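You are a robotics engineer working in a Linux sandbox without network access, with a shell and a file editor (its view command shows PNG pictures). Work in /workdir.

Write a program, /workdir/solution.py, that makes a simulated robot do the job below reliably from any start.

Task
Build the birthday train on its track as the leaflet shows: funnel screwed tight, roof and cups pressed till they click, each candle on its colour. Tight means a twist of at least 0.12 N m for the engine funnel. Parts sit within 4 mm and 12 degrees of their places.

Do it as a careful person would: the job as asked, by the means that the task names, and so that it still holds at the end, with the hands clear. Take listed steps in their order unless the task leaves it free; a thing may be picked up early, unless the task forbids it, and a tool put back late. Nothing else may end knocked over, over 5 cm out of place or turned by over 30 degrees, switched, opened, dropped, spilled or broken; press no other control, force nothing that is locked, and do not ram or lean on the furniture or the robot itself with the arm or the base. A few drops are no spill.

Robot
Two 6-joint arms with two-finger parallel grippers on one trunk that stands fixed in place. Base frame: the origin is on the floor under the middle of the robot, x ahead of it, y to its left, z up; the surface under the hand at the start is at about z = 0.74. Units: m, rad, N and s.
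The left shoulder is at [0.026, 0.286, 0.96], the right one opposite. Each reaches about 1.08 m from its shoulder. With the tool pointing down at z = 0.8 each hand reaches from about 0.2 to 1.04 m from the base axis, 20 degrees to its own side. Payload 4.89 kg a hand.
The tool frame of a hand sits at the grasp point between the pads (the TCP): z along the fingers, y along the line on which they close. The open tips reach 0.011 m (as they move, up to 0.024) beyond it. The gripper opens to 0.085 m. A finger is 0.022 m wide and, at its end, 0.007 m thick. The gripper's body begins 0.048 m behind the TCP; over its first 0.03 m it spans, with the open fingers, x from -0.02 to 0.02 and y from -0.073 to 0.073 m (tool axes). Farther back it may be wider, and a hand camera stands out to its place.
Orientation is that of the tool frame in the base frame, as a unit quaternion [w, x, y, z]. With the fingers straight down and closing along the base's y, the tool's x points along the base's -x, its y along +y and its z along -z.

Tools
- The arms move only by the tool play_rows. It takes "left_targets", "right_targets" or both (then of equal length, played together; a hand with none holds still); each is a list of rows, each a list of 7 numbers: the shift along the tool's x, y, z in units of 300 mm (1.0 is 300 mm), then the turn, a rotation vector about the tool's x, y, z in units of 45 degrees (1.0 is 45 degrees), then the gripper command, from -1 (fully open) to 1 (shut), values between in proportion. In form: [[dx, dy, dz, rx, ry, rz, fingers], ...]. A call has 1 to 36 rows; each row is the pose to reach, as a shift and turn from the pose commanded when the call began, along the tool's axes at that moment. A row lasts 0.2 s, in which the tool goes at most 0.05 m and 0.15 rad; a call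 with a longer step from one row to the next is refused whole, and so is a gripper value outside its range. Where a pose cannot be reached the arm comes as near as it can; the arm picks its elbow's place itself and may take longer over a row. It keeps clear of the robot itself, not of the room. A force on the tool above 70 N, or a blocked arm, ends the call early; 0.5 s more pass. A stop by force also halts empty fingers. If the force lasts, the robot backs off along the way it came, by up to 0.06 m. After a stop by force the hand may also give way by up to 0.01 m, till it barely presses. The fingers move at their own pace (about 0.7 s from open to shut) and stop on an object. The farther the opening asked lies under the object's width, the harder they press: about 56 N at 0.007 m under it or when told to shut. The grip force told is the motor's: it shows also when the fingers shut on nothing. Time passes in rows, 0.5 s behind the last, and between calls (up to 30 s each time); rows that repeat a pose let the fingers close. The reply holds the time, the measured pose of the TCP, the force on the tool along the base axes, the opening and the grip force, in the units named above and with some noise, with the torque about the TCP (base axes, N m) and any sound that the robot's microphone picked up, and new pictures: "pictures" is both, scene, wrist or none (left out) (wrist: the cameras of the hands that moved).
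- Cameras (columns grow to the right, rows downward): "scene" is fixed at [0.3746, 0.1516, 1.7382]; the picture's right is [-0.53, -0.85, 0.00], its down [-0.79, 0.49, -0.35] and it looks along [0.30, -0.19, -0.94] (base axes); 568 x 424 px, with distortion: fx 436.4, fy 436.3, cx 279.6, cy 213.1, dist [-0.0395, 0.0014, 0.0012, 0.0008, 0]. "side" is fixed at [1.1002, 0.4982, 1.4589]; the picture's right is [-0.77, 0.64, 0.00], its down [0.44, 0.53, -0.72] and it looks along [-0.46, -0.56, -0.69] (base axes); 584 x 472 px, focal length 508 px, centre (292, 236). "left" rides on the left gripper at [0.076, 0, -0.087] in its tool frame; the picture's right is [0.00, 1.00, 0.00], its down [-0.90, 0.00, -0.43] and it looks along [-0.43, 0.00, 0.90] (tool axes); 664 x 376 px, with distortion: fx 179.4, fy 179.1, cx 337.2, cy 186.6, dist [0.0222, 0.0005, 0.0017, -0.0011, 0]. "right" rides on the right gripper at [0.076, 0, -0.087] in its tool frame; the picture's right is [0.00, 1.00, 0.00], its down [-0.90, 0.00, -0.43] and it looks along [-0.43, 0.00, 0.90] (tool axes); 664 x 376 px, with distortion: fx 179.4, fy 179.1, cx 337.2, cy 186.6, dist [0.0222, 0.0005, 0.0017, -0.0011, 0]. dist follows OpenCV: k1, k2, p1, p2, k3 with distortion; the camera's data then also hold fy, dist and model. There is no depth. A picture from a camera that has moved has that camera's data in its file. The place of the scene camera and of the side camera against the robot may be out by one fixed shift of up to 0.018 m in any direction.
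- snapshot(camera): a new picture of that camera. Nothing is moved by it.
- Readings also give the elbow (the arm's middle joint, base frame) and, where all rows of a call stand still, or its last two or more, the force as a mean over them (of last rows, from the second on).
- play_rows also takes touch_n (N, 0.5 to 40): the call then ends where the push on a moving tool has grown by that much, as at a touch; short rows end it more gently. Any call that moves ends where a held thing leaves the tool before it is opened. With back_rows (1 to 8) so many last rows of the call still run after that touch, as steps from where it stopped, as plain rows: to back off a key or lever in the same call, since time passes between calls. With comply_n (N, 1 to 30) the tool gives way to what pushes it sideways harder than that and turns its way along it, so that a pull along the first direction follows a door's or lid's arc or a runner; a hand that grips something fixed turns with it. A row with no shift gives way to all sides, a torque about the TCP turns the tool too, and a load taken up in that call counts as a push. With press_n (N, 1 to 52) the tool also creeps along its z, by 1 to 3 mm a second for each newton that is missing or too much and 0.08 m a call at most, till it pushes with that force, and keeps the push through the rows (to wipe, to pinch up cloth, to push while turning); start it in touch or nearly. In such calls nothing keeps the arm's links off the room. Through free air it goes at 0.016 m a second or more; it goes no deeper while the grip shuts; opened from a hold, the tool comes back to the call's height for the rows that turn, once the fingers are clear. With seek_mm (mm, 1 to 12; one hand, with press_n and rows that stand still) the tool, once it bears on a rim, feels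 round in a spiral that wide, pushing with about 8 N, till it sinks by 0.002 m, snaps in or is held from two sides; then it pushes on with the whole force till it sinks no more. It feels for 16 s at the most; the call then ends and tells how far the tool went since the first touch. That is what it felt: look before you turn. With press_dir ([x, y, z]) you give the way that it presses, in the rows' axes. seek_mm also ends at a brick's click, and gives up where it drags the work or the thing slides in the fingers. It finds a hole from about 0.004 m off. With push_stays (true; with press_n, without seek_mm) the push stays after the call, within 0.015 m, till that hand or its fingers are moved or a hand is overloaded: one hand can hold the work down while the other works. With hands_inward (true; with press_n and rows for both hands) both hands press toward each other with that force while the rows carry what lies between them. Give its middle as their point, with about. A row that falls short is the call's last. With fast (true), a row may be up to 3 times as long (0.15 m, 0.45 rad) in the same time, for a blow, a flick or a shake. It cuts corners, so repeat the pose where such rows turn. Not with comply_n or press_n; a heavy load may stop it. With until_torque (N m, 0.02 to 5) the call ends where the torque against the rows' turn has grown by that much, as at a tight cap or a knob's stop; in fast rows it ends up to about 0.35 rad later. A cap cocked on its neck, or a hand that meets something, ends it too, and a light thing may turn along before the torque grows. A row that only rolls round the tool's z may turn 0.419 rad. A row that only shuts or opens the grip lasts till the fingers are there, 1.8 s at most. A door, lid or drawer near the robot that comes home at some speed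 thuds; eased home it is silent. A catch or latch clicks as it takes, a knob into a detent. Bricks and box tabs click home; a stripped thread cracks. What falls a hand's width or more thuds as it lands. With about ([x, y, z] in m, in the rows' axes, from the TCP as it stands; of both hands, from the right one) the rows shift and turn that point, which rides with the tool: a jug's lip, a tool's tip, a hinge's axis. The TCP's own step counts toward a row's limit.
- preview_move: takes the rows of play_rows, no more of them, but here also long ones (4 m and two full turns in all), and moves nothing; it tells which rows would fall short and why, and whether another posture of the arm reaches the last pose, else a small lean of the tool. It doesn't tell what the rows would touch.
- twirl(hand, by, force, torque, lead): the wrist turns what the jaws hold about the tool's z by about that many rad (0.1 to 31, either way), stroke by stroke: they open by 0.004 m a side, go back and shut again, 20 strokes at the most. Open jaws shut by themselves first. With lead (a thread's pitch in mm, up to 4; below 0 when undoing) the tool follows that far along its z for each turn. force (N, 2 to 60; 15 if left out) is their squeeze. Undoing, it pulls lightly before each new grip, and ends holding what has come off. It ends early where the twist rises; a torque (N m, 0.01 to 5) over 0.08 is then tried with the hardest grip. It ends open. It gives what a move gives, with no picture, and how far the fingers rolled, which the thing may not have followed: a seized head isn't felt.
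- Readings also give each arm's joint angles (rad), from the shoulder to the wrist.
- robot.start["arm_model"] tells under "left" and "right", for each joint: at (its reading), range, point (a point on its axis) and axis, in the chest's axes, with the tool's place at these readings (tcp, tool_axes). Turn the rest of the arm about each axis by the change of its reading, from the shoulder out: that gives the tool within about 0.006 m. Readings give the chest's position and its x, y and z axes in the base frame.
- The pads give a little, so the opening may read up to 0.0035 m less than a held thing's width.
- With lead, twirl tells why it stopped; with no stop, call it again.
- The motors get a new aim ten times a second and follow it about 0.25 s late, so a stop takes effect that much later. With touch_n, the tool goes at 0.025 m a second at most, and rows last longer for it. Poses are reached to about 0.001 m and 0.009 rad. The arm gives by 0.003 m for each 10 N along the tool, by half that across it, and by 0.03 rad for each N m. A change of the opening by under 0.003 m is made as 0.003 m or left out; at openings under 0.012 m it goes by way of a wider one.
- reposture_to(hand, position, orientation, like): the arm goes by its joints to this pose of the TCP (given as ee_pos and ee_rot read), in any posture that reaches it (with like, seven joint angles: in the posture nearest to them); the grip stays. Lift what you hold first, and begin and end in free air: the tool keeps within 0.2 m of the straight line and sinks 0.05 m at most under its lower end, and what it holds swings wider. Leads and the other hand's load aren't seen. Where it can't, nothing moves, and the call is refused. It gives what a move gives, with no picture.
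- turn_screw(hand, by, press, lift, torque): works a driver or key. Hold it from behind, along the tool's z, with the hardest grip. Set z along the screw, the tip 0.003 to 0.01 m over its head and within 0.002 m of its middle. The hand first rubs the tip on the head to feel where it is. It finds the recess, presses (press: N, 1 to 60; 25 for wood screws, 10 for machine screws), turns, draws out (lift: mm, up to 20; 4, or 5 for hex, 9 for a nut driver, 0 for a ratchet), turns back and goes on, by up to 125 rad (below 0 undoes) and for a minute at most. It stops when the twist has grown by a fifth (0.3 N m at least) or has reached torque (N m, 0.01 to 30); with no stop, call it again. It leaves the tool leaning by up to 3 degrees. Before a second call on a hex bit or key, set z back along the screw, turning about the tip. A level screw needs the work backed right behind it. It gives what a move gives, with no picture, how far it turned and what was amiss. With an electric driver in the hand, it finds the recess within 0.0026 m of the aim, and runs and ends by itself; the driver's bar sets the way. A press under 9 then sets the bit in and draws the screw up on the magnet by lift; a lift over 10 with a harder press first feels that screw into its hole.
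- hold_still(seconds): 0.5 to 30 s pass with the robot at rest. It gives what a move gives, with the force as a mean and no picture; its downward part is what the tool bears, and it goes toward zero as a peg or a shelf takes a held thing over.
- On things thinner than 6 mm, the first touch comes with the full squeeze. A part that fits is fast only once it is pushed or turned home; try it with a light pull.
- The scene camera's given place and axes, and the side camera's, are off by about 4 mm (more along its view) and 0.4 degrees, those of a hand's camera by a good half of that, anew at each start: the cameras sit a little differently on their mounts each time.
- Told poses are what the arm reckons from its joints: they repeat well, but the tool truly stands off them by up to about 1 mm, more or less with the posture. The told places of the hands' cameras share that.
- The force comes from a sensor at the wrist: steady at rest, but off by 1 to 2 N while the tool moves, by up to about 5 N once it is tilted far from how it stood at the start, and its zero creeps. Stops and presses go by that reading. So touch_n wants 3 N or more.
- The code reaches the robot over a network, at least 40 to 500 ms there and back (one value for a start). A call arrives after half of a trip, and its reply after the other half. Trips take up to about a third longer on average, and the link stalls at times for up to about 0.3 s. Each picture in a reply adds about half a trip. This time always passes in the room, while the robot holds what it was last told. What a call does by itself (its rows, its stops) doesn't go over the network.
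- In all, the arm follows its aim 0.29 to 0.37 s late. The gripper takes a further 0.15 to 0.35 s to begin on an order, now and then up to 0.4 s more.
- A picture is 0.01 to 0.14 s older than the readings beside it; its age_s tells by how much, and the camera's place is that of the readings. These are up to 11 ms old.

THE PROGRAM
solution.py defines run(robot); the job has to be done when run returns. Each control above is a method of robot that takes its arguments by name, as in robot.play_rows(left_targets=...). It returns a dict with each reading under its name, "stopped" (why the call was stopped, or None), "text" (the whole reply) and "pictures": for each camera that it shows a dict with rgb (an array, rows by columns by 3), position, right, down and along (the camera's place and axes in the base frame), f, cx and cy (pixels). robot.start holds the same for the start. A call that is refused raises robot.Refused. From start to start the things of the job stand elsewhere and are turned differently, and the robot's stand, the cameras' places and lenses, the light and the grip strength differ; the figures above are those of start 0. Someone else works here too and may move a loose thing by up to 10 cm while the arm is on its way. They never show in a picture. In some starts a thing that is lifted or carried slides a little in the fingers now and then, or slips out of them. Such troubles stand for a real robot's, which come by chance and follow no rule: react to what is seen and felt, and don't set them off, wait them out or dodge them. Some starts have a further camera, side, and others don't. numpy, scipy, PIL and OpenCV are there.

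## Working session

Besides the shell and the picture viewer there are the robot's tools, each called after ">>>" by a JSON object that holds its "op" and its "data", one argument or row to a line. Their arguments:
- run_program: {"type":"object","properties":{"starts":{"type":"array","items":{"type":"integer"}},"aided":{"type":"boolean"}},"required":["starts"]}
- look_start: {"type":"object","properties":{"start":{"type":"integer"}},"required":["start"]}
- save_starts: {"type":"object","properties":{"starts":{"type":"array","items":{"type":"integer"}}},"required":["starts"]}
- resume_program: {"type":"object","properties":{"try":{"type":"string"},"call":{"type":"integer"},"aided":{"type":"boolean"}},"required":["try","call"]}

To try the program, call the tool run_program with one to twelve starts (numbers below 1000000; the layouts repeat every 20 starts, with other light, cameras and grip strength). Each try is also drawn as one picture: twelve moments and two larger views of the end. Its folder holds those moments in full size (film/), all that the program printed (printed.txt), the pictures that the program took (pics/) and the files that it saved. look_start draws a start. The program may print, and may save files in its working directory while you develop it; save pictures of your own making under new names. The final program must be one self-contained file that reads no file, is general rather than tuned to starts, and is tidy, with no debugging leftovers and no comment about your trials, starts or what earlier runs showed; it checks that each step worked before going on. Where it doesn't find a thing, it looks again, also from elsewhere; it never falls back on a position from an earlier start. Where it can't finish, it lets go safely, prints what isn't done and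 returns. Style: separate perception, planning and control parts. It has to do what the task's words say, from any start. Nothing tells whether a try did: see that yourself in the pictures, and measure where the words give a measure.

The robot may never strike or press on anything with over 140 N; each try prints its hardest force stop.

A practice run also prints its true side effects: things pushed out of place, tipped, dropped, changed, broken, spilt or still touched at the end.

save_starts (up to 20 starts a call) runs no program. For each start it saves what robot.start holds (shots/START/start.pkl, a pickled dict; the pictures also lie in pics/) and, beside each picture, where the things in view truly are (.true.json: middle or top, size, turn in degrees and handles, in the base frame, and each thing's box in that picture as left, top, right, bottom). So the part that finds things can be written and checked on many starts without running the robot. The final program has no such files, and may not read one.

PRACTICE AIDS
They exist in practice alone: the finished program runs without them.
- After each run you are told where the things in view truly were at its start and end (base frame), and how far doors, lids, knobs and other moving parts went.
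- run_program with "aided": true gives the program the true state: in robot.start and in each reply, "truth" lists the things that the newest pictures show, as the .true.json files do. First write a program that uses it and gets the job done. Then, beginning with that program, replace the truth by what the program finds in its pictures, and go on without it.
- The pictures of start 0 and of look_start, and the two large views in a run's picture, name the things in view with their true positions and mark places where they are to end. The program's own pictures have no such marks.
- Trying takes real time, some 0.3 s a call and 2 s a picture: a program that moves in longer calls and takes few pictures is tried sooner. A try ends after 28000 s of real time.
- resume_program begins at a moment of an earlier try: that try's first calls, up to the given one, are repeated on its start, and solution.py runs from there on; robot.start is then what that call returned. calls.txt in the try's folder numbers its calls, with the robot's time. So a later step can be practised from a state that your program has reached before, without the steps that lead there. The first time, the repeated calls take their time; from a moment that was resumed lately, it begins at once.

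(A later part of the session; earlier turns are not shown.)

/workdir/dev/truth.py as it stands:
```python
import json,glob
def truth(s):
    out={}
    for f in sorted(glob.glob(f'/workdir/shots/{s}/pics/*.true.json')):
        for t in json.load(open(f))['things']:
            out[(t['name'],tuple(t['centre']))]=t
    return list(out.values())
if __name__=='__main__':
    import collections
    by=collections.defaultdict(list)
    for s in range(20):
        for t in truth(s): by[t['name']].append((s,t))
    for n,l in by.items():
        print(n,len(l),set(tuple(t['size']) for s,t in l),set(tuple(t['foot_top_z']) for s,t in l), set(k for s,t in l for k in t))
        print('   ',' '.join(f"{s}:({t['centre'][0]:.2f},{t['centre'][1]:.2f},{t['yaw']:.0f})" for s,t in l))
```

```bash
cd /workdir; cat dev/logger.py dev/build.py dev/resume.py dev/ed.py dev/dumps.py dev/stat.py dev/mont.py dev/t2.py dev/t3.py; ls runs
```

```text
import pickle, time
_N=[0]
_print=print
def print(*a,**k):
    with open('log.txt','a') as f: _print(*a,file=f)
    if str(a[0]).startswith(('Trying','Not done','Done')): _print(*a)
def _f(v,k=1000,d=2): return '('+' '.join(f'{x*k:.{d}f}' for x in v)+')'
def _d(A,B):
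    return _f(A[:3,3]-B[:3,3])+_f(rotvec_of(A[:3,:3]@B[:3,:3].T),57.3)
def _ov(view,placed,centre,half=70,s=3,name=''):
    pts=[]
    for i,(so,T) in enumerate(placed):
        if np.linalg.norm(apply(T,so.centre)-centre)>so.radius+.06: continue
        e=visible_edges(view,so,T,placed[:i]+placed[i+1:],most=400)
        if len(e.points): pts.append(view.project(apply(T,e.points)))
    c=view.project(np.array(centre)); lo=np.clip(c-half,0,np.maximum(view.size-2*half,0)).astype(int); hi=lo+2*half
    im=np.clip(view.rgb[lo[1]:hi[1],lo[0]:hi[0],::-1]*150,0,255).astype(np.uint8)
    im=cv2.resize(im,None,fx=s,fy=s,interpolation=cv2.INTER_CUBIC)
    for P in pts:
        for u in ((P-lo+.5)*s-.5).round().astype(int):
            if 0<=u[0]<im.shape[1] and 0<=u[1]<im.shape[0]: im[u[1],u[0]]=(0,255,0)
    cv2.putText(im,name,(2,12),0,0.45,(0,0,255),1)
    return im
def _save(name,views,placed,centre,**k):
    _N[0]+=1
    cv2.imwrite(f'ov{_N[0]:03d}_{name.replace(" ","_")}.jpg',np.hstack([_ov(v,placed,centre,name=name,**k) for v in views]))
def _extra(hand):
    t=hand.link.reading['text'].split('\n')
    return ' | '.join(l for l in t if not l.startswith(('left','right','chest','t:'))).replace("the force on the tool changed by as much as was asked; the commanded pose now lies on the row's line, as far along as the tool got",'touch')[:300]
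_fit=fit_bodies; LAST={}
def fit_bodies(views,bodies,*a,**k):
    old=[b.pose for b in bodies]; r=_fit(views,bodies,*a,**k)
    LAST['fit']=' '.join(f'm{b.match:.2f}{_d(b.pose,o)}' for b,o in zip(bodies,old)); return r
_bf=best_fit
def best_fit(views,gs,*a,**k):
    old=[b.pose for b in gs]; r=_bf(views,gs,*a,**k)
    LAST['fit']=' '.join(f'*m{b.match:.2f}{_d(b.pose,o)}' if b is r else f'm{b.match:.2f}' for b,o in zip(gs,old)); return r
def log(what,*a):
    if what=='calibrate':
        hand,target,bodies,views,e=a; print('CAL',hand.side,target.name,LAST['fit'],_f(e[:3,3]),_f(rotvec_of(e),57.3)); _save('cal',views,bodies[0].placed(),bodies[0].pose[:3,3],s=2)
    elif what=='leaflet':
        print('LEAF',a[1],LAST['fit']); _dump('leaf',[a[0]],a[2])
    elif what=='setback':
        b=a[0]; print('  SETBACK call',CALLS[0],'t',b.link.reading['t'],[(h.side,h.load and h.load.name,_f(h.pose[:3,3],1,3),h.gap,h.asked_gap) for h in b.hands],_extra(b.hands[0]))
    elif what=='survey': print('SURVEY missing',[t.name for t in a[0].missing()])
    elif what=='search':
        print('  search missing',[t.name for t in a[0].missing()]); _dump('search',[a[2]],a[0])
    elif what=='move':
        if VERBOSE: print('    move',_d(a[0].pose,a[1]))
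    elif what=='pick':
        part,views,seen,world=a; print('--',part.name,'seen',seen,LAST['fit'],_f(part.pose[:3,3],1,3)); _save('pick '+part.name,views,world.solids(),part.middle); _dump('pick',views,world)
    elif what=='grip':
        hand,tr=a; print('  grip',hand.side,tr.grasp.grip.axis,'tilt %.0f gap %.1f'%(np.degrees(np.arccos(min(1,-hand.pose[2,2]))),hand.gap*1000),'F',_f(hand.force,1,1),'N',hand.link.reading[hand.side+'_grasp_force'],'' if tr.step.base else 'STOPOVER')
    elif what=='inhand':
        hand,part,bodies,body,view,world=a; d=inverse(hand.pose); c=pose(part.solid.centre)
        print('  inhand',*['%sm%.2f%s'%('*'*(b is body),b.match,_d(d@b.pose@c,part.local@c)) for b in bodies],'gap %.1f'%(hand.gap*1000)); _save('inhand '+part.name,[view],body.placed()+world.solids(part),part.middle); _dump('inhand',[view],world,hand.pose)
    elif what=='target':
        step,views,seen,world=a; print('  target',seen,LAST['fit']); _save('target '+step.part.name,views,world.solids(step.part),step.goal()[:3,3]); _dump('target',views,world)
    elif what in('felt','sought','pressed','twirled'):
        hand,T=a[:2]; r=hand.link.reading; print('  '+what,_d(hand.pose,T),'F',_f(hand.force,1,1),'M',r[hand.side+'_wrist_torque'],'gap %.1f'%(hand.gap*1000),_extra(hand))
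    elif what=='placed':
        p,b,goal,view,world=a; print('  placed',LAST['fit']); _save('placed '+p.name,[view],world.solids(p)+b.placed(),p.middle); _dump('placed',[view],world)
    elif what=='begin':
        b,steps=a
        if LAST.get('call')==CALLS[0]: return
        LAST['call']=CALLS[0]; print('  t',b.link.reading['t'],'cpu %.0f'%time.process_time(),'call',CALLS[0],flush=True)
        pickle.dump(dict(world=_state(b.world),hands=[(h.arm.__dict__,h.mount,h.told_mount,h.home,h.asked_gap) for h in b.hands],
            orders=([s.part.name.split()[0] for s in steps[5:9]],[s.part.kind.colour for s in steps[:-3:-1]])),open(f'state{CALLS[0]}.pkl','wb'))
VERBOSE=0; CALLS=[0]
def _state(world): return {t.name:(getattr(t.base,'name',getattr(t.base,'side',None)),t.local,t.pose if t.known else None,t.firm,t.built) for t in world.things}
def _dump(name,views,world,extra=None):
    pickle.dump(dict(world=_state(world),extra=extra,views=[dict(pic=v.pic,camera=v.camera,gap=v.gap,tool=v.blockers[0][1]) for v in views]),open(f'd{_N[0]:03d}_{name}_{CALLS[0]}.pkl','wb'))
_view=Hand.view
def _view2(s):
    v=_view(s); p=s.link.reading['pictures'][s.side]; v.pic={k:p[k] for k in('f','fy','cx','cy','dist')}; v.pic['png']=cv2.imencode('.jpg',p['rgb'],[1,97,cv2.IMWRITE_JPEG_SAMPLING_FACTOR,cv2.IMWRITE_JPEG_SAMPLING_FACTOR_444])[1]; v.gap=s.gap; return v
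Hand.view=_view2
_call=Link.call
def _call2(s,name,**k):
    r=_call(s,name,**k); CALLS[0]+=1
    if 'heard' in r['text'] and 'snap' not in r['text']: print('   HEARD',[l for l in r['text'].split('\n') if 'heard' in l],'call',CALLS[0])
    return r
Link.call=_call2
import glob,sys,re
src=[open(f).read() for f in sorted(glob.glob('/workdir/src/*.py'))]
s=''.join(src)
if 'final' in sys.argv:
    s=''.join(l for l in s.splitlines(True) if not re.match(r'\s*log\(',l))
else:
    s+='\n\n'+open('/workdir/dev/logger.py').read()
    for f in sys.argv[1:]: s+='\n\n'+open(f).read()
open('/workdir/solution.py','w').write(s); compile(s,'solution.py','exec'); print(len(s.splitlines()),'lines')
def run(robot):
    st=pickle.load(open(STATE,'rb')); CALLS[0]=int(STATE.split('state')[-1][:-4])
    b=Builder.__new__(Builder); b.link,b.world=Link(robot),World(); b.hands=[]
    for side,(arm,mount,told,home,gap) in zip(('left','right'),st['hands']):
        h=Hand.__new__(Hand); h.link,h.side,h.mount,h.told_mount,h.home,h.asked_gap,h.load=b.link,side,mount,told,home,gap,None
        h.arm=Arm.__new__(Arm); h.arm.__dict__.update(arm); b.hands.append(h)
    b.planner=Planner(b.world,b.hands); N={t.name:t for t in b.world.things}
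    for n,(base,local,_,firm,built) in st['world'].items():
        t=N[n]; t.base,t.local,t.firm,t.built=N.get(base),local,firm,built
    b.prepare=lambda:steps_of(b.world,*st['orders'])
    b.build()
def sub(f,a,b,n=1):
    f='/workdir/src/'+f if '/' not in f else f
    s=open(f).read(); assert s.count(a)>=1,(f,a); open(f,'w').write(s.replace(a,b) if n==0 else s.replace(a,b,n))
def between(f,a,b,new):
    f='/workdir/src/'+f if '/' not in f else f
    s=open(f).read(); i=s.index(a); j=s.index(b,i) if b else len(s); open(f,'w').write(s[:i]+new+s[j:])
exec(open('/workdir/dev/lib2.py').read())
def log(*a): pass
class FakeHand:
    known=True; base=None; firm=False
    def __init__(s,T): s.pose=T
def load_dump(f):
    d=pickle.load(open(f,'rb')); w=World(); N={t.name:t for t in w.things}
    held=None; views=[]
    for n,(base,local,P,firm,built) in d['world'].items():
        t=N[n]; t.base,t.local,t.firm,t.built=N.get(base),local,firm,built
        if base in('left','right'): t.base=FakeHand(P@inverse(local)); held=t
    for v in d['views']:
        p=dict(v['pic']); p['rgb']=cv2.imdecode(p['png'],1)
        V=View(p,v['camera'],[(finger_shapes(round(v['gap']/MM)),v['tool'])]); V.tool=v['tool']; V.gap=v['gap']
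        if held: V.blockers.append((held.solid,v['tool']@held.local))
        views.append(V)
    return w,N,views,held
def fv(v,k=1000,d=2): return '('+' '.join(f'{x*k:.{d}f}' for x in v)+')'
def dd(A,B): return fv(A[:3,3]-B[:3,3])+fv(rotvec_of(A[:3,:3]@B[:3,:3].T),57.3)
def diag(view,bodies,others,s=2,name='',half=None):
    """green: inlier, yellow: found off, red: not found"""
    im=cv2.resize(np.clip(view.rgb[...,::-1]*150,0,255).astype(np.uint8),None,fx=s,fy=s,interpolation=cv2.INTER_CUBIC); allp=[]
    for b,v,T,e in body_edges([view],bodies,others):
        P=bodies[b].pose@T; found,w=find_edges(view,e,P,2.5); px=view.project(apply(P,e.points)); miss=np.linalg.norm(found-px,axis=1); allp.append(px)
        for p,m,ww,sd in zip(px,miss,w,e.sides):
            u=((p+.5)*s-.5).round().astype(int)
            c=(0,0,255) if ww<.04 else (0,255,0) if m<.9 else (0,255,255)
            if sd[0]==sd[1]: c=(255,100,0) if c!=(0,255,0) else (255,255,0)
            im[u[1]:u[1]+2,u[0]:u[0]+2]=c
    if allp:
        a=np.vstack(allp); lo=np.maximum((a.min(0)-12)*s,0).astype(int); hi=((a.max(0)+12)*s).astype(int); im=im[lo[1]:hi[1],lo[0]:hi[0]].copy()
    cv2.putText(im,name,(2,12),0,0.45,(0,0,255),1)
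    return im
def sheet(ims,W=1700,out='/workdir/view/a.png'):
    rows=[[]]
    for im in ims:
        if sum(i.shape[1]+4 for i in rows[-1])+im.shape[1]>W and rows[-1]: rows.append([])
        rows[-1].append(im)
    R=[np.hstack([np.pad(i,((0,4+max(j.shape[0] for j in r)-i.shape[0]),(0,4),(0,0))) for i in r]) for r in rows]
    w=max(r.shape[1] for r in R); cv2.imwrite(out,np.vstack([np.pad(r,((0,0),(0,w-r.shape[1]),(0,0))) for r in R]))
def group_body(w,t,unc=None,focus=None):
    g=w.firm_group(t); return Body([(x.solid,inverse(g[0].pose)@x.pose) for x in g],g[0].pose,ON_TABLE if unc is None else unc,focus=focus),g
import sys,re,glob,collections,numpy as np
S=collections.defaultdict(list)
for f in [f for p in sys.argv[1:] for f in sorted(glob.glob(f'/workdir/runs/{p}*/log.txt'))]:
    part=None
    for l in open(f):
        m=re.match(r'-- (.*) seen',l)
        if m: part=m.group(1).split()[-1] if not m.group(1).startswith('cup') else 'cup'; S[part,'pick'].append(float(re.search(r'\*m([\d.]+)',l).group(1)))
        elif l.startswith('  inhand'): S[part,'inhand'].append(float(re.search(r'\*m([\d.]+)',l).group(1)))
        elif l.startswith('  target'): S[part,'target'].append(min(map(float,re.findall(r' m([\d.]+)',l))))
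        elif l.startswith('  placed'): S[part,'placed'].append(float(re.search(r'm([\d.]+)',l).group(1)))
        elif 'heard: snap' in l: S[part,'snapF'].append(float(re.search(r'F \(\S+ \S+ (\S+)\)',l).group(1)))
        elif l.startswith('  sought'): S[part,'sought'].append(float(re.search(r'\(\S+ \S+ (\S+?)\)',l).group(1)))
for p in dict.fromkeys(k[0] for k in S):
    print(f'{p:8s}',' | '.join(f'{k[1]} n{len(v)} {min(v):.2f} {np.median(v):.2f} {max(v):.2f}' for k,v in S.items() if k[0]==p))
import sys,glob,cv2,numpy as np
sys.path.insert(0,'/workdir/dev')
# mont.py run width pattern...
run=sys.argv[1]; W=int(sys.argv[2]); sc=float(sys.argv[3]); fs=[f for p in sys.argv[4:] for f in sorted(glob.glob(f'/workdir/runs/{run}/*{p}*.jpg'))]
rows=[[]]
for f in fs:
    im=cv2.resize(cv2.imread(f),None,fx=sc,fy=sc,interpolation=cv2.INTER_AREA)
    if sum(i.shape[1] for i in rows[-1])+im.shape[1]>W and rows[-1]: rows.append([])
    rows[-1].append(im)
R=[np.hstack([np.pad(i,((0,max(j.shape[0] for j in r)-i.shape[0]),(0,0),(0,0))) for i in r]) for r in rows]
w=max(r.shape[1] for r in R); cv2.imwrite('/workdir/view/a.png',np.vstack([np.pad(r,((0,0),(0,w-r.shape[1]),(0,0))) for r in R]))
exec(open('/workdir/dev/lib2.py').read())
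NAMES={'train track':'track','engine chassis':'chassis','engine boiler':'boiler','engine cab':'cab','train wagon':'wagon','birthday candle':'candle','sun figure':'sun','number figure':'number','engine funnel':'funnel','cab roof':'roof'}
_bm=best_match
def best_match(*a):
    r=_bm(*a); SC.append(round(r[0],2)); return r
for s in map(int,sys.argv[1:]):
    V=[oldview(f'runs/006_start{s}/sv{k}.pkl','left' if k<3 else 'right') for k in range(5)]
    SC=[]; W=World(); t=time.time(); W.find_missing(V)
    out=[]
    for tr in truth(s):
        if tr['name'] not in NAMES: continue
        c=[np.linalg.norm((x.middle-tr['centre'])[:2]) for x in W.things if x.known and x.name.endswith(NAMES[tr['name']])]
        if not c or min(c)>.008: out.append((tr['name'],round(min(c),3) if c else None))
    L=inverse(W.track.pose)@W.leaflet.pose if W.leaflet.known else np.eye(4)
    print(s,round(time.time()-t,1),'missing',[x.name for x in W.missing()],out,'leaf',(L[:2,3]/MM).round(),round(heading(L)/DEG),W.leaflet.known and W.read_leaflet(V[2]),'\n  ',*SC,flush=True)
    pickle.dump({x.name:x.pose for x in W.things if x.known},open(f'dev/world{s}.pkl','wb'))
cv2.imwrite('view/a.png',tile([overlay(V[k],W.solids()+[(LEAFLET_PRINTS,W.leaflet.pose)],s=1.2) for k in (1,2)],2))
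exec(open('/workdir/dev/lib2.py').read())
import os
class FH:
    def __init__(s,side,st): s.side=side; s.arm=Arm(st['arm_model'][side],pose(st['chest position'],np.array(st['chest axes']).T))
    def is_above(s,T): return False
def world_from_truth(s):
    W=World(); tr=truth(s)
    def P(t,kind,z=0): 
        R=turn_z(t['yaw']*DEG); c=R@kind.solid.centre; return pose((t['centre'][0]-c[0],t['centre'][1]-c[1],.74+z),R)
    g=lambda n:[t for t in tr if t['name']==n]
    for n,th in [('train track',W.track),('engine chassis',W.chassis),('engine boiler',W.boiler),('engine cab',W.cab),('cab roof',W.roof),('engine funnel',W.funnel)]:
        if g(n): th.put(P(g(n)[0],th.kind))
    for t,th in zip(g('train wagon'),W.wagons.values()): th.put(P(t,th.kind))
    cr,fr=W.racks
    cs=g('birthday candle'); cr.put(pose((*np.mean([t['centre'][:2] for t in cs],0),.74),turn_z(cs[0]['yaw']*DEG+np.pi/2)))
    for t,th in zip(cs,W.candles.values()): th.put(P(t,th.kind,.005),cr)
    for n,th in zip(['sun figure','number figure'],W.figures.values()): th.put(P(g(n)[0],th.kind,.005))
    a,b=[f.pose for f in W.figures.values()]; fr.put(pose((*(a+b)[:2,3]/2,.74),a[:3,:3]))
    return W
for s in map(int,sys.argv[1:]):
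    st=pickle.load(open(f'shots/{s}/start.pkl','rb')); H=[FH(h,st) for h in('left','right')]
    if os.path.exists(f'dev/world{s}.pkl'):
        W=World(); D=pickle.load(open(f'dev/world{s}.pkl','rb'))
        for x in W.things: x.put(D[x.name])
    else: W=world_from_truth(s)
    Pl=Planner(W,H); out=[]; t0=time.time()
    tl=lambda T:round(np.degrees(np.arccos(np.clip(-T[2,2],-1,1))))
    for step in steps_of(W,WAGON_COLOURS,('orange','green')):
        if step.part.known:
          for k in range(3):
            try: p=Pl.plan(step); p.final=p.step is step
            except Setback as e: out.append('!!'+step.part.name); break
            if tl(p.pick.tool) or tl(p.place.tool) or not p.final or p.cost>1.5: out.append(f"{step.part.name}:{p.hand.side[0]}{p.grasp.grip.axis}{tl(p.pick.tool)}/{tl(p.place.tool)}o{(p.pick.opening-p.grasp.width)/MM:.0f}c{p.cost:.1f}{'' if p.final else '>'}")
            if p.final: break
            step.part.put(p.place.part)
        step.part.put(step.goal(),step.base)
    print(s,round(time.time()-t0),*out,flush=True)
002_start0
003_start0
004_start1
005_start1
006_start0
006_start1
006_start2
006_start3
006_start4
006_start5
006_start6
006_start7
006_start8
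006_start9
007_start1
008_start1
009_start1
009_start2
010_start1
011_start1
012_start1
013_start1
014_start1
015_start0
015_start2
015_start3
015_start4
015_start5
015_start6
016_start0
016_start10
016_start11
016_start12
016_start13
016_start7
016_start8
016_start9
```

```bash
cd /workdir; cat runs/016_start10/log.txt | cut -c1-260; echo ======; sed -n 1,200p runs/016_start7/log.txt | cut -c1-220
```

```text
SURVEY missing []
CAL right yellow wagon m0.89(-1.72 3.90 0.08)(-0.01 -0.02 -0.34) (-0.31 2.51 1.93) (-0.17 0.01 -0.07)
CAL left chassis m0.81(1.28 3.57 -0.09)(0.01 -0.01 -0.37) (1.87 -0.26 2.86) (0.00 0.09 0.05)
LEAF [('pink', 'teal', 'yellow', 'purple'), ('orange', 'green')] m0.86(-3.50 -2.29 1.91)(0.91 -0.10 1.07)
  t 77.4 cpu 24 call 22
-- chassis seen True *m0.81(-0.45 -0.70 -0.43)(0.03 0.02 0.38) m0.49 (0.623 0.122 0.740)
  grip left y tilt 0 gap 46.7 F (0.9 0.5 2.2) N 53.1 
  inhand *m0.84(-0.23 0.07 -0.35)(-0.05 -0.00 -0.02) m0.91(0.23 0.07 -1.28)(-0.08 -0.54 -0.07) gap 46.7
  target True m0.82(-0.47 1.10 0.21)(-0.02 -0.14 0.10)
  felt (0.08 -0.85 -0.52)(0.11 -0.05 -0.36) F (0.4 -0.4 0.5) M [0.03, 0.05, 0.01] gap 46.7 stopped in row 8 (left hand): touch
  placed m0.82(0.05 0.83 0.82)(0.41 -0.02 -0.12)
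  t 110.1 cpu 26 call 36
-- cab seen True *m0.93(-0.44 -0.01 0.58)(0.02 0.06 -0.58) (0.760 0.427 0.741)
  grip left y tilt 0 gap 34.0 F (0.5 0.3 0.0) N 53.1 
  inhand *m0.91(0.25 0.01 -0.15)(0.05 -0.17 -0.10) m0.90(0.31 -0.05 -0.27)(0.32 -0.27 -0.08) gap 34.0
  target True m0.80(0.14 0.22 0.02)(0.04 -0.08 -0.20)
  felt (0.40 -0.24 36.90)(0.10 0.09 -0.29) F (0.3 -0.3 -0.8) M [0.03, 0.05, -0.01] gap 34.0 stopped in row 9 (left hand): touch
  sought (0.40 -0.44 19.70)(0.10 0.09 -0.29) F (0.2 -0.2 -0.5) M [0.04, 0.04, 0.0] gap 34.0 
  sought (-0.40 2.66 -0.00)(-0.36 -0.14 0.05) F (-0.8 -7.6 7.8) M [0.13, 0.19, 0.07] gap 34.0 the left tool went since the first touch: [-0.0012, 0.0032, 0.0001]
  placed m0.85(-1.13 2.65 1.32)(-0.14 0.02 0.16)
Trying again: the cab does not sit in its place
  SETBACK call 51 t 158.4 [('left', None, '(0.730 0.155 0.852)', 0.0425, 0.042), ('right', None, '(0.421 -0.520 1.070)', 0.0853, 0.085)] 
  search missing ['cab']
  search missing ['cab']
  search missing ['cab']
  search missing ['cab']
  search missing ['cab']
  search missing ['cab']
  search missing ['cab']
  search missing ['cab']
  search missing ['cab']
  search missing ['cab']
  search missing ['cab']
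  search missing ['cab']
  search missing ['cab']
  search missing ['cab']
  search missing ['cab']
  search missing ['cab']
  search missing ['cab']
  search missing ['cab']
  search missing ['cab']
  search missing ['cab']
  search missing ['cab']
  search missing ['cab']
  search missing ['cab']
  search missing ['cab']
  search missing ['cab']
  search missing ['cab']
  search missing ['cab']
Not done: the cab is lost
======
SURVEY missing []
CAL right pink wagon m0.88(4.08 -3.35 0.06)(-0.01 -0.00 -1.28) (-0.59 -0.02 0.67) (-0.08 -0.11 0.06)
CAL left purple wagon m0.88(4.24 -1.56 0.03)(-0.02 0.00 -1.02) (-2.55 2.40 1.95) (-0.33 -0.03 -0.01)
LEAF [('pink', 'teal', 'yellow', 'purple'), ('orange', 'green')] m0.88(-2.18 -1.91 2.29)(1.01 -0.19 0.92)
  t 82.5 cpu 25 call 22
-- chassis seen True *m0.83(0.35 -0.96 -0.15)(0.06 0.10 0.28) m0.53 (0.704 0.360 0.740)
  grip left y tilt 0 gap 47.3 F (-0.2 0.2 -0.2) N 50.7 
  inhand *m0.91(-0.06 0.07 -0.04)(0.08 0.13 0.02) m0.91(-0.05 0.07 -0.05)(0.10 0.14 0.01) gap 47.3
  target True m0.94(-0.06 0.73 -0.27)(-0.08 0.18 -0.06)
  felt (-0.01 -0.18 0.38)(0.09 -0.12 0.26) F (-0.5 0.2 0.2) M [-0.05, -0.1, 0.01] gap 47.3 stopped in row 8 (left hand): touch
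  placed m0.75(-0.00 -0.36 0.60)(-0.03 -0.23 0.42)
  t 120.6 cpu 27 call 37
-- cab seen True *m0.90(-0.04 0.16 0.22)(-0.03 0.17 0.26) (0.672 0.249 0.740)
  grip left y tilt 0 gap 34.0 F (0.0 0.2 -0.2) N 51.1 
  inhand *m0.86(0.16 -0.10 -0.05)(0.10 0.19 -0.29) m0.88(0.22 -0.15 -0.09)(0.42 0.34 -0.31) gap 34.0
  target True m0.80(0.07 -0.08 0.24)(0.03 -0.13 0.47)
  felt (0.20 0.06 0.23)(-0.10 0.16 0.28) F (-1.0 0.4 4.5) M [0.06, 0.08, 0.03] gap 34.0 
  placed m0.84(-0.65 0.22 0.78)(0.29 0.32 1.05)
  t 151.2 cpu 29 call 50
-- boiler seen True *m0.76(-0.23 0.16 -0.68)(0.06 0.23 -0.31) m0.55 (0.510 0.199 0.739)
  grip left y tilt 0 gap 32.9 F (-0.2 0.1 0.1) N 51.6 
  inhand m0.41(-0.93 -0.00 -0.56)(0.12 0.38 -0.00) *m0.75(0.15 0.11 -4.18)(-0.26 0.26 -0.14) gap 32.9
  target True m0.86(0.14 0.04 0.09)(0.10 -0.02 -0.17)
  felt (-0.56 -0.09 0.47)(0.14 0.14 -0.01) F (0.0 0.7 0.4) M [-0.1, -0.01, 0.02] gap 32.9 stopped in row 19 (left hand): touch
  placed m0.65(-1.06 0.03 0.12)(0.01 0.25 0.76)
  t 186.6 cpu 31 call 63
-- funnel seen False *m0.20(4.02 -2.22 4.42)(-2.46 -4.03 -0.34) (0.794 0.205 0.740)
Trying again: the funnel is not where it was
  SETBACK call 65 t 192.3 [('left', None, '(0.794 0.205 0.811)', 0.0444, 0.0436), ('right', None, '(0.422 -0.520 1.072)', 0.0852, 0.085)] 
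  search missing []
-- funnel seen False *m0.25(5.43 -2.46 -0.76)(-4.89 -2.75 0.79) (0.832 0.264 0.740)
Trying again: the funnel is not where it was
  SETBACK call 70 t 204.0 [('left', None, '(0.833 0.264 0.800)', 0.0437, 0.0436), ('right', None, '(0.422 -0.520 1.072)', 0.0852, 0.085)] 
  search missing []
-- funnel seen True *m0.85(-0.87 -0.21 0.05)(-0.08 0.06 0.50) (0.833 0.265 0.740)
  grip left y tilt 1 gap 25.6 F (-0.1 0.4 0.0) N 50.9 
  inhand *m0.70(0.09 0.04 0.07)(-0.01 0.03 -0.00) m0.71(0.30 0.07 -0.05)(-0.10 1.06 -0.00) gap 25.6
  target True m0.63(-0.48 0.18 0.21)(-0.07 -0.02 0.85)
  felt (0.80 -0.00 2.31)(-0.03 0.05 -0.31) F (-0.2 0.4 0.7) M [-0.08, -0.06, 0.02] gap 25.6 stopped in row 7 (left hand): touch
  twirled (0.00 0.00 0.00)(0.00 0.00 0.00) F (0.1 0.7 -0.2) M [-0.11, 0.0, 0.01] gap 38.4 fingers rolled: 18.326 | strokes: 7
  twirled (0.00 0.00 0.00)(0.00 0.00 0.00) F (0.0 0.8 -0.4) M [-0.12, -0.02, -0.02] gap 38.4 fingers rolled: 0.506 | strokes: 2 | stopped: the twist at the wrist rose to the torque asked for
  placed m0.71(0.93 -1.26 -0.61)(-0.83 -0.40 0.13)
  t 328.2 cpu 35 call 88
-- roof seen True *m0.87(0.90 -0.34 -0.34)(0.01 0.14 -0.26) (0.673 0.110 0.741)
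  grip left y tilt 0 gap 42.0 F (0.0 0.7 0.1) N 50.9 
  inhand m0.54(0.18 0.05 0.32)(0.08 0.34 -0.10) *m0.77(-0.11 0.05 1.07)(0.02 2.00 -0.12) gap 42.0
  target True m0.69(0.41 -0.56 -0.29)(0.23 0.23 0.13)
  felt (0.36 -0.13 4.93)(0.20 -0.44 0.18) F (-0.8 1.0 0.3) M [-0.14, -0.06, 0.0] gap 42.0 stopped in row 6 (left hand): touch
  sought (0.46 -0.33 4.93)(0.20 -0.44 0.18) F (-2.3 1.5 7.4) M [-0.06, -0.02, 0.0] gap 42.0 
  sought (-0.34 0.17 -0.17)(-0.14 0.25 0.17) F (-0.6 0.4 1.1) M [-0.15, 0.0, -0.01] gap 42.0 the left tool went since the first touch: [-0.0007, 0.0005, -0.0051] | heard: snap | stopped in row 5 (left hand): it sank and 
  placed m0.74(0.30 0.07 0.19)(-0.06 -0.35 0.08)
  t 361.5 cpu 38 call 103
-- pink wagon seen True *m0.86(0.23 0.12 0.15)(0.06 0.10 0.00) m0.69 (0.472 -0.173 0.740)
  grip right y tilt 0 gap 46.8 F (-0.5 -0.4 0.7) N 51.4 
  inhand m0.36(0.95 0.08 0.79)(0.04 -0.60 0.06) *m0.74(-0.03 -0.41 4.46)(0.19 0.66 -0.04) gap 46.8
  target True m0.88(1.20 -0.44 -0.01)(-0.01 -0.01 -0.44) m0.64(0.72 -0.49 -0.28)(-0.39 -0.42 -0.26)
  felt (0.07 -0.10 0.57)(-0.07 -0.04 -0.08) F (-0.3 0.1 1.2) M [-0.01, -0.01, 0.01] gap 46.8 stopped in row 8 (right hand): touch
  placed m0.79(-0.07 -0.43 0.64)(-0.29 -0.22 -0.04)
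  t 401.0 cpu 41 call 118
-- teal wagon seen True *m0.87(-0.21 0.04 0.29)(-0.07 0.04 0.61) m0.66 (0.499 -0.027 0.740)
  grip right y tilt 0 gap 46.8 F (-0.4 -0.1 0.5) N 41.5 
  inhand *m0.82(-0.17 -0.32 -0.29)(-0.16 -0.07 0.28) m0.81(-0.08 -0.29 -0.44)(-0.41 -0.05 0.26) gap 46.8
  target True m0.87(0.43 -0.02 -0.14)(-0.03 -0.05 0.00) m0.91(0.30 -0.38 -0.13)(-0.11 -0.16 -0.05)
  felt (0.21 0.30 0.04)(0.09 0.12 -0.13) F (-0.3 -1.0 2.7) M [0.06, 0.04, 0.01] gap 46.8 
  placed m0.76(-0.01 0.60 0.37)(-0.15 -0.06 -0.28)
  t 433.7 cpu 44 call 131
-- yellow wagon seen True *m0.79(0.02 0.42 0.27)(0.08 -0.02 0.05) m0.60 (0.462 -0.284 0.740)
  grip right y tilt 0 gap 46.8 F (0.2 -0.5 0.5) N 41.6 
  inhand *m0.84(0.08 -0.27 -0.23)(-0.10 -0.39 0.17) m0.84(0.03 -0.25 -0.23)(-0.21 -0.64 0.19) gap 46.8
  target True m0.87(-0.07 -1.54 -0.15)(-0.01 -0.05 0.06) m0.93(0.46 0.28 -0.01)(-0.15 -0.14 -0.17)
  felt (0.31 0.05 -0.04)(-0.14 -0.27 0.21) F (0.3 0.1 2.1) M [0.04, -0.01, 0.02] gap 46.8 
  placed m0.92(0.03 0.12 0.21)(-0.14 -0.13 0.11)
  t 464.0 cpu 45 call 144
-- purple wagon seen True *m0.84(0.16 0.13 -0.31)(0.02 -0.06 0.84) m0.67 (0.638 0.015 0.740)
  grip right y tilt 1 gap 46.8 F (-0.3 -0.3 -0.1) N 41.6 
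  inhand *m0.72(-0.41 -0.19 -0.21)(-0.05 -0.07 -0.04) m0.74(-0.34 -0.19 -0.34)(-0.15 -0.07 -0.04) gap 46.8
  target True m0.77(-0.46 -0.52 0.60)(0.17 -0.02 0.11) m0.72(0.94 -0.53 -0.14)(0.02 0.01 -0.34)
  felt (0.16 0.52 0.17)(0.07 -0.07 0.15) F (-0.9 0.1 3.4) M [-0.05, -0.06, 0.01] gap 46.8 
  placed m0.74(-0.04 0.14 0.75)(0.13 -0.16 0.15)
  t 493.3 cpu 48 call 157
-- cup 1 seen True *m0.75(-1.52 0.46 0.10)(-0.01 0.01 -0.16) (0.566 -0.367 0.740)
  grip right y tilt 0 gap 26.8 F (-0.1 0.2 0.1) N 50.5 
  inhand m0.59(-0.72 -0.19 -0.49)(-0.02 -0.01 0.00) *m0.78(-0.18 -0.16 -2.23)(-0.13 -1.69 0.00) gap 26.0
  target True m0.77(-0.34 1.85 0.26)(0.04 0.09 -0.34)
  felt (0.37 0.29 1.94)(-0.30 -0.10 -0.18) F (-1.0 -0.7 0.9) M [0.08, -0.06, 0.01] gap 26.0 stopped in row 8 (right hand): touch
  placed m0.66(1.41 -0.17 0.88)(-0.19 -2.24 0.04)
  felt (0.28 -0.22 1.99)(0.12 0.23 -0.02) F (-0.6 -0.5 1.3) M [0.06, -0.04, 0.0] gap 0.0 stopped in row 5 (right hand): touch
  pressed (0.38 -0.12 1.79)(0.12 0.11 -0.02) F (-2.8 -1.5 11.7) M [0.03, 0.0, 0.0] gap 0.0 
  pressed (-0.12 -0.52 0.59)(0.11 -0.00 -0.02) F (-4.3 -2.6 19.2) M [0.02, 0.13, 0.01] gap 0.0 heard: snap
  t 540.0 cpu 50 call 178
-- cup 2 seen True *m0.88(-0.43 1.12 -0.17)(-0.01 -0.07 0.50) (0.652 -0.293 0.740)
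  grip right y tilt 0 gap 26.8 F (-0.2 -0.1 0.5) N 50.9 
  inhand m0.62(-0.90 -0.14 -0.59)(-0.01 -0.02 0.00) *m0.81(-0.29 -0.19 -2.93)(-0.13 -3.13 0.00) gap 26.0
  target True m0.87(-0.32 0.38 0.09)(0.09 -0.00 -0.25)
  felt (0.45 0.24 2.44)(-0.34 0.26 -0.10) F (-0.4 -0.2 1.3) M [0.0, -0.02, 0.01] gap 26.0 stopped in row 8 (right hand): touch
  placed m0.73(0.97 0.57 1.22)(0.71 -2.35 0.42)
  felt (0.23 0.02 1.85)(0.14 -0.22 0.20) F (0.1 -0.7 1.2) M [0.07, -0.01, 0.01] gap 0.0 stopped in row 5 (right hand): touch
  pressed (0.33 0.22 1.55)(0.15 -0.33 0.20) F (-0.1 -1.6 11.7) M [0.05, 0.04, 0.02] gap 0.0 
  pressed (0.13 -0.08 0.85)(0.25 -0.20 0.32) F (-2.4 -0.7 19.8) M [0.07, 0.1, 0.03] gap 0.0 heard: snap
  t 582.4 cpu 53 call 199
-- cup 3 seen True *m0.81(-1.07 -0.18 -0.11)(0.00 -0.01 -0.06) (0.599 -0.096 0.740)
  grip right y tilt 0 gap 26.8 F (-0.3 -0.6 0.2) N 51.0 
  inhand *m0.78(-0.13 -0.18 -0.14)(-0.01 -0.01 0.00) m0.82(-0.54 -0.21 -0.65)(-0.08 -4.25 0.01) gap 26.8
  target True m0.95(-0.80 0.25 -0.13)(0.07 -0.08 0.37)
  felt (0.00 -0.32 1.19)(-0.26 0.16 -0.16) F (-0.6 -0.3 0.9) M [0.06, -0.07, 0.01] gap 26.8 stopped in row 8 (right hand): touch
  placed m0.82(0.79 -0.39 0.82)(0.06 -1.88 -0.18)
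  felt (-0.39 0.11 2.16)(-0.35 0.07 0.07) F (-0.8 -0.2 1.2) M [0.02, -0.06, 0.02] gap 0.0 stopped in row 5 (right hand): touch
  pressed (0.41 0.51 1.66)(-0.34 -0.04 0.07) F (-3.3 -0.7 12.0) M [0.02, -0.02, 0.02] gap 0.0 
  pressed (0.41 0.31 1.56)(-0.19 -0.37 0.07) F (-2.3 0.4 19.6) M [0.02, -0.01, 0.02] gap 0.0 
  pressed (0.31 0.31 1.36)(-0.28 -0.61 0.07) F (-1.8 0.0 28.7) M [0.01, -0.03, 0.02] gap 0.0 
  pressed (0.11 0.21 0.66)(-0.29 -0.50 0.07) F (-0.3 -1.0 36.5) M [0.02, 0.19, 0.02] gap 0.0 heard: snap
  t 627.9 cpu 55 call 222
-- cup 4 seen True *m0.81(0.70 -0.27 0.05)(0.08 -0.03 -0.36) (0.926 -0.367 0.740)
  grip right y tilt 0 gap 26.8 F (-0.5 -0.7 0.6) N 51.8 
  inhand *m0.67(-0.01 -0.13 -0.04)(-0.02 -0.04 0.00) m0.76(-0.40 -0.14 -0.60)(-0.10 -3.94 0.00) gap 26.0
  target True m0.84(-0.43 0.39 0.19)(0.04 -0.09 -0.04)
  felt (0.47 0.01 1.10)(0.17 0.35 0.16) F (0.2 -0.1 0.5) M [0.01, 0.04, 0.02] gap 26.0 stopped in row 8 (right hand): touch
  placed m0.74(1.44 -0.30 0.87)(-0.08 -2.46 -0.22)
  felt (0.61 -0.06 1.92)(-0.12 -0.23 0.30) F (-0.2 -0.3 0.2) M [0.03, -0.01, 0.03] gap 0.0 stopped in row 5 (right hand): touch
  pressed (0.61 0.14 1.72)(-0.12 -0.34 0.30) F (-0.3 -1.0 11.6) M [0.05, 0.08, 0.02] gap 0.0 
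  pressed (0.81 0.04 1.52)(-0.01 -0.46 0.30) F (-2.8 0.1 21.7) M [0.08, 0.17, 0.03] gap 0.0 
  pressed (1.01 0.04 0.62)(-0.00 -0.34 0.30) F (-4.1 0.4 28.0) M [0.08, 0.23, 0.02] gap 0.0 heard: snap
  t 675.6 cpu 56 call 244
-- pink candle seen True *m0.72(-1.81 -0.31 -0.06)(-0.00 -0.02 -0.11) (0.735 -0.395 0.744)
  grip right y tilt 0 gap 12.0 F (-0.4 -0.4 0.3) N 34.0 
  inhand *m0.71(0.06 -0.00 -0.07)(0.05 0.23 0.00) m0.24(-3.37 0.10 23.74)(-0.13 -11.47 0.01) gap 12.0
  target True m0.73(0.35 0.31 0.37)(0.00 -0.12 0.07)
  felt (0.12 -0.08 1.06)(-0.29 0.03 -0.18) F (0.0 -1.0 0.7) M [0.1, 0.02, 0.03] gap 11.5 stopped in row 11 (right hand): touch
  placed m0.76(0.16 -0.69 0.35)(-0.11 0.63 -0.13)
  t 703.5 cpu 58 call 257
-- teal candle seen True *m0.69(-0.26 0.51 -0.16)(-0.03 -0.01 0.01) (0.658 -0.428 0.745)
  grip right y tilt 0 gap 12.0 F (-0.3 -0.7 0.4) N 37.6 
  inhand *m0.54(0.03 -0.13 -0.03)(0.13 0.10 0.00) m0.29(-3.65 -0.08 21.63)(0.10 -9.69 -0.00) gap 12.0
  target True m0.79(-0.11 -0.04 0.00)(0.06 -0.06 -1.46)
  felt (0.13 -0.27 0.21)(-0.19 -0.09 -0.19) F (0.5 0.3 0.7) M [0.01, 0.03, 0.01] gap 12.0 stopped in row 11 (right hand): touch
  placed m0.78(0.08 -0.92 0.29)(-0.11 0.25 -0.33)
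  t 731.9 cpu 60 call 270
-- yellow candle seen True *m0.90(2.21 -0.18 -0.16)(0.00 -0.02 0.61) (0.773 -0.378 0.745)
  grip right y tilt 0 gap 12.0 F (0.1 -0.3 0.0) N 38.0 
  inhand *m0.69(-0.00 -0.20 -0.02)(0.21 0.02 0.00) m0.27(-3.73 0.03 24.00)(-0.04 -12.11 0.00) gap 12.0
  target True m0.85(-1.37 -0.20 0.40)(0.03 0.12 0.70)
  felt (0.14 -0.02 -0.12)(0.10 -0.33 0.13) F (-0.4 -0.3 1.0) M [0.03, -0.07, 0.02] gap 12.0 stopped in row 11 (right hand): touch
  placed m0.81(-0.39 -0.44 0.13)(0.35 0.09 -0.14)
  t 759.6 cpu 62 call 283
-- purple candle seen True *m0.64(0.25 0.92 -0.04)(-0.02 -0.01 0.14) (0.696 -0.412 0.745)
  grip right y tilt 0 gap 11.5 F (-0.2 -0.5 -0.6) N 38.2 
  inhand *m0.62(-0.10 -0.04 -0.04)(0.02 -0.08 -0.00) m0.29(-0.88 -0.25 24.21)(0.30 -8.22 -0.03) gap 11.5
  target True m0.73(-1.16 -0.38 0.02)(-0.01 -0.03 -0.19)
  felt (0.15 0.20 0.90)(0.27 0.11 0.06) F (0.4 0.0 0.7) M [0.05, 0.05, 0.0] gap 11.5 stopped in row 11 (right hand): touch
  placed m0.81(-0.16 -0.28 0.41)(-0.60 0.62 0.10)
  t 786.0 cpu 64 call 296
-- number seen True *m0.74(-0.53 -0.32 0.02)(0.04 0.01 0.60) m0.43 (0.888 0.229 0.745)
  grip left y tilt 20 gap 7.9 F (0.6 1.4 -0.7) N 51.5 
  inhand *m0.20(0.00 -0.04 0.00)(0.03 -0.03 -0.01) m0.27(-7.29 0.10 12.32)(-0.12 -5.94 -0.03) gap 7.9
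  target True m0.80(-2.12 -0.19 0.33)(-0.02 0.20 0.26)
  felt (-0.43 -0.38 13.14)(0.45 0.06 0.18) F (0.6 0.7 -0.6) M [-0.14, 0.07, 0.01] gap 7.9 stopped in row 7 (left hand): touch
  sought (-0.33 0.02 4.54)(0.69 -0.02 0.19) F (0.9 3.1 0.5) M [0.06, 0.01, -0.01] gap 7.9 
  sought (1.07 1.22 -1.16)(-0.45 0.36 -0.53) F (-3.3 -1.1 8.1) M [-0.33, 0.27, 0.0] gap 7.9 the left tool went since the first touch: [0.0013, 0.0011, -0.0005]
  placed m0.86(0.97 1.64 0.30)(0.16 -0.45 -0.57)
  t 835.9 cpu 65 call 312
-- sun seen True *m0.91(0.44 2.11 -0.60)(-0.03 0.06 0.93) (0.916 0.293 0.744)
  grip left y tilt 0 gap 7.9 F (-0.5 1.5 -1.2) N 51.6 
  inhand *m0.73(-0.11 -0.23 -0.10)(0.17 -0.01 -0.06) m0.67(-1.33 -0.44 8.34)(0.41 -2.70 -0.10) gap 7.9
  target True m0.74(1.05 2.45 0.21)(0.04 0.04 -0.03)
  felt (-0.06 -0.21 -0.60)(-0.10 -0.23 0.05) F (-0.7 1.3 -0.6) M [-0.19, -0.12, -0.01] gap 7.9 stopped in row 12 (left hand): touch
  placed m0.91(0.08 1.76 -0.53)(1.34 -0.02 0.07)
```

```bash
cd /workdir; python dev/stat.py 016; ls runs/016_start7 | head -30; ls runs/016_start7/film; cat dev/lib2.py dev/lib.py
```

```text
chassis  pick n11 0.79 0.82 0.87 | inhand n8 0.71 0.82 0.91 | target n8 0.73 0.82 0.95 | placed n8 0.74 0.78 0.82
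cab      pick n8 0.85 0.91 0.99 | inhand n8 0.80 0.87 0.91 | target n8 0.69 0.80 0.84 | placed n8 0.78 0.85 0.89 | sought n8 -0.14 10.37 28.56
boiler   pick n8 0.71 0.80 0.85 | inhand n6 0.67 0.74 0.78 | target n6 0.69 0.76 0.88 | placed n6 0.53 0.66 0.77
funnel   pick n8 0.20 0.85 0.88 | inhand n6 0.65 0.70 0.72 | target n6 0.61 0.70 0.79 | placed n6 0.68 0.72 0.78
roof     pick n6 0.81 0.89 0.90 | inhand n6 0.71 0.80 0.81 | target n6 0.64 0.69 0.77 | placed n6 0.62 0.72 0.80 | snapF n6 1.10 15.85 21.30 | sought n1 4.93 4.93 4.93
wagon    pick n24 0.79 0.85 0.89 | inhand n24 0.59 0.77 0.88 | target n24 0.46 0.81 0.93 | placed n24 0.68 0.77 0.94
cup      pick n25 0.73 0.82 0.89 | inhand n24 0.62 0.78 0.89 | target n24 0.68 0.85 0.97 | placed n24 0.57 0.72 0.82 | snapF n24 18.10 28.80 38.30 | sought n6 0.52 1.36 6.12
candle   pick n24 0.63 0.77 0.92 | inhand n24 0.54 0.71 0.85 | target n24 0.73 0.81 0.85 | placed n24 0.55 0.76 0.85
number   pick n6 0.65 0.72 0.80 | inhand n6 0.16 0.58 0.77 | target n6 0.69 0.74 0.80 | sought n7 -1.16 2.61 14.91 | placed n6 0.81 0.87 0.94
sun      pick n6 0.86 0.92 0.96 | inhand n6 0.71 0.73 0.75 | target n6 0.69 0.80 0.86 | placed n6 0.91 0.96 0.98 | sought n2 0.83 3.23 5.63
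calls.txt
d002_leaf_22.pkl
d003_pick_25.pkl
d004_inhand_32.pkl
d005_target_32.pkl
d006_placed_37.pkl
d007_pick_39.pkl
d008_inhand_45.pkl
d009_target_45.pkl
d010_placed_50.pkl
d011_pick_52.pkl
d012_inhand_59.pkl
d013_target_59.pkl
d014_placed_63.pkl
d015_pick_65.pkl
d015_search_68.pkl
d016_pick_70.pkl
d016_search_73.pkl
d017_pick_75.pkl
d018_inhand_81.pkl
d019_target_81.pkl
d020_placed_88.pkl
d021_pick_90.pkl
d022_inhand_96.pkl
d023_target_96.pkl
d024_placed_103.pkl
d025_pick_106.pkl
d026_inhand_113.pkl
d027_target_113.pkl
d028_placed_118.pkl
00_0s.png
01_44s.png
02_67s.png
03_106s.png
04_136s.png
05_175s.png
06_218s.png
07_344s.png
08_428s.png
09_591s.png
10_729s.png
11_873s.png
import sys,glob,pickle,time; sys.path.insert(0,'/workdir/dev')
for f in sorted(glob.glob('/workdir/src/*.py')):
    exec(compile(open(f).read(),f,'exec'))
from geo import load,tile,ortho
from truth import truth
np.set_printoptions(suppress=True,linewidth=200,precision=4)
def camT(p):
    R=np.column_stack([p['right'],p['down'],p['along']]); u,_,vt=np.linalg.svd(R); return pose(p['position'],u@vt)
def oldview(f,hand):
    p=load(f); v=View(p,camT(p))
    v.blockers=[(finger_shapes(round(p[h+'_gap']*1000),4 if h==hand else 3),pose(*p[h+'_pose'])) for h in('left','right')]
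    v.name=f; return v
def overlay(view,placed,s=2,crop=None,name=''):
    pts=[]
    for i,(so,T) in enumerate(placed):
        e=visible_edges(view,so,T,placed[:i]+placed[i+1:],most=500)
        if len(e.points): pts.append(view.project(apply(T,e.points)))
    lo=np.zeros(2,int); hi=view.size
    if crop is not None:
        c=view.project(np.array(crop[0])); lo=np.clip(c-crop[1],0,np.maximum(view.size-2*crop[1],0)).astype(int); hi=lo+2*crop[1]
    im=np.clip(view.rgb[lo[1]:hi[1],lo[0]:hi[0],::-1]*150,0,255).astype(np.uint8)
    im=cv2.resize(im,None,fx=s,fy=s,interpolation=cv2.INTER_CUBIC)
    for P in pts:
        for u in ((P-lo+.5)*s-.5).round().astype(int):
            if 0<=u[0]<im.shape[1] and 0<=u[1]<im.shape[0]: im[u[1],u[0]]=(0,255,0)
    cv2.putText(im,name,(2,12),0,0.45,(0,0,255),1)
    return im
import sys; sys.path.insert(0,'/workdir/dev')
for f in ['src/a_geometry.py','src/b0_gripper.py','dev/pshapes.py','src/c_vision.py']:
    exec(compile(open('/workdir/'+f).read(),f,'exec'))
from geo import load,tile,ortho
def camT(p):
    R=np.column_stack([p['right'],p['down'],p['along']]); u,_,vt=np.linalg.svd(R); return pose(p['position'],u@vt)
def draw(view,items,s=4,pad=14,raw=None,name=''):
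    # items: (solid,T,edges,found,weight)
    px=np.vstack([view.project(apply(T,e.points)) for _,T,e,_,_ in items])
    lo=np.maximum(px.min(0)-pad,0).astype(int); hi=np.minimum(px.max(0)+pad,view.size).astype(int)
    im=np.clip(view.rgb[lo[1]:hi[1],lo[0]:hi[0],::-1]*150,0,255).astype(np.uint8)
    im=cv2.resize(im,None,fx=s,fy=s,interpolation=cv2.INTER_CUBIC)
    f=lambda u:tuple(((u-lo+.5)*s-.5).round().astype(int))
    for _,T,e,fo,w in items:
        for i,u in enumerate(view.project(apply(T,e.points))):
            if fo is not None and w[i]>.15: cv2.line(im,f(u),f(fo[i]),(0,255,255),1)
            cv2.circle(im,f(u),1,(0,255,0) if fo is None or w[i]>.15 else (0,0,255),-1)
    cv2.putText(im,name,(2,12),0,0.45,(0,0,255),1)
    return im
```

View /workdir/runs/016_start7/film/11_873s.png

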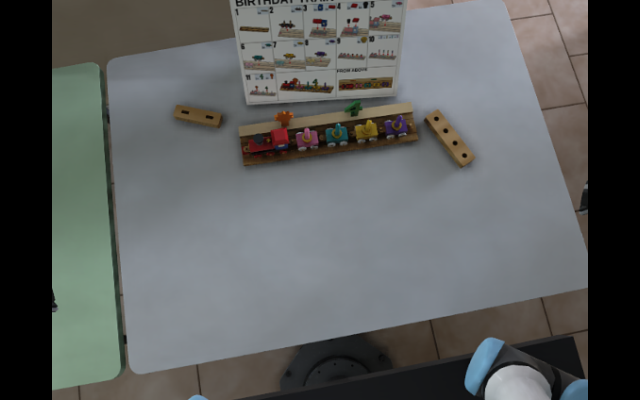

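```bash
cd /workdir; ls runs/016_start7 | grep -v '^d0\|^ov\|^state'; python dev/mont.py 016_start7 1700 0.8 pick_funnel inhand_number target_number placed_number inhand_sun inhand_pink_candle; grep -n "Trying\|SETBACK\|HEARD" runs/016_start*/log.txt | cut -c1-250
```

```text
calls.txt
film
film.png
log.txt
pics
printed.txt
solution.py
runs/016_start0/log.txt:23:Trying again: the left hand was stopped: stopped in row 4 (left hand): the held thing left the tool; the commanded pose is now the measured one
runs/016_start0/log.txt:24:  SETBACK call 57 t 152.7 [('left', 'boiler', '(0.665 0.258 0.849)', 0.0237, 0.024), ('right', None, '(0.420 -0.520 1.070)', 0.0851, 0.085)] stopped in row 4 (left hand): the held thing left the tool; the commanded pose is 
runs/016_start10/log.txt:21:Trying again: the cab does not sit in its place
runs/016_start10/log.txt:22:  SETBACK call 51 t 158.4 [('left', None, '(0.730 0.155 0.852)', 0.0425, 0.042), ('right', None, '(0.421 -0.520 1.070)', 0.0853, 0.085)] 
runs/016_start11/log.txt:18:Trying again: the left hand was stopped: stopped in row 9 (left hand): the held thing left the tool; the commanded pose is now the measured one
runs/016_start11/log.txt:19:  SETBACK call 44 t 125.0 [('left', 'chassis', '(0.739 0.117 0.812)', 0.0381, 0.038), ('right', None, '(0.420 -0.520 1.071)', 0.0852, 0.085)] stopped in row 9 (left hand): the held thing left the tool; the commanded pose i
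runs/016_start12/log.txt:22:Trying again: the cab does not sit in its place
runs/016_start12/log.txt:23:  SETBACK call 55 t 156.0 [('left', None, '(0.778 0.004 0.851)', 0.0423, 0.042), ('right', None, '(0.419 -0.519 1.070)', 0.0556, 0.055)] 
runs/016_start7/log.txt:28:Trying again: the funnel is not where it was
runs/016_start7/log.txt:29:  SETBACK call 65 t 192.3 [('left', None, '(0.794 0.205 0.811)', 0.0444, 0.0436), ('right', None, '(0.422 -0.520 1.072)', 0.0852, 0.085)] 
runs/016_start7/log.txt:32:Trying again: the funnel is not where it was
runs/016_start7/log.txt:33:  SETBACK call 70 t 204.0 [('left', None, '(0.833 0.264 0.800)', 0.0437, 0.0436), ('right', None, '(0.422 -0.520 1.072)', 0.0852, 0.085)] 
runs/016_start8/log.txt:24:Trying again: the left hand was stopped: stopped in row 2 (left hand): the held thing left the tool; the commanded pose is now the measured one
runs/016_start8/log.txt:25:  SETBACK call 57 t 165.4 [('left', 'boiler', '(0.777 0.356 0.788)', 0.024, 0.024), ('right', None, '(0.422 -0.522 1.072)', 0.0852, 0.085)] stopped in row 2 (left hand): the held thing left the tool; the commanded pose is n
```

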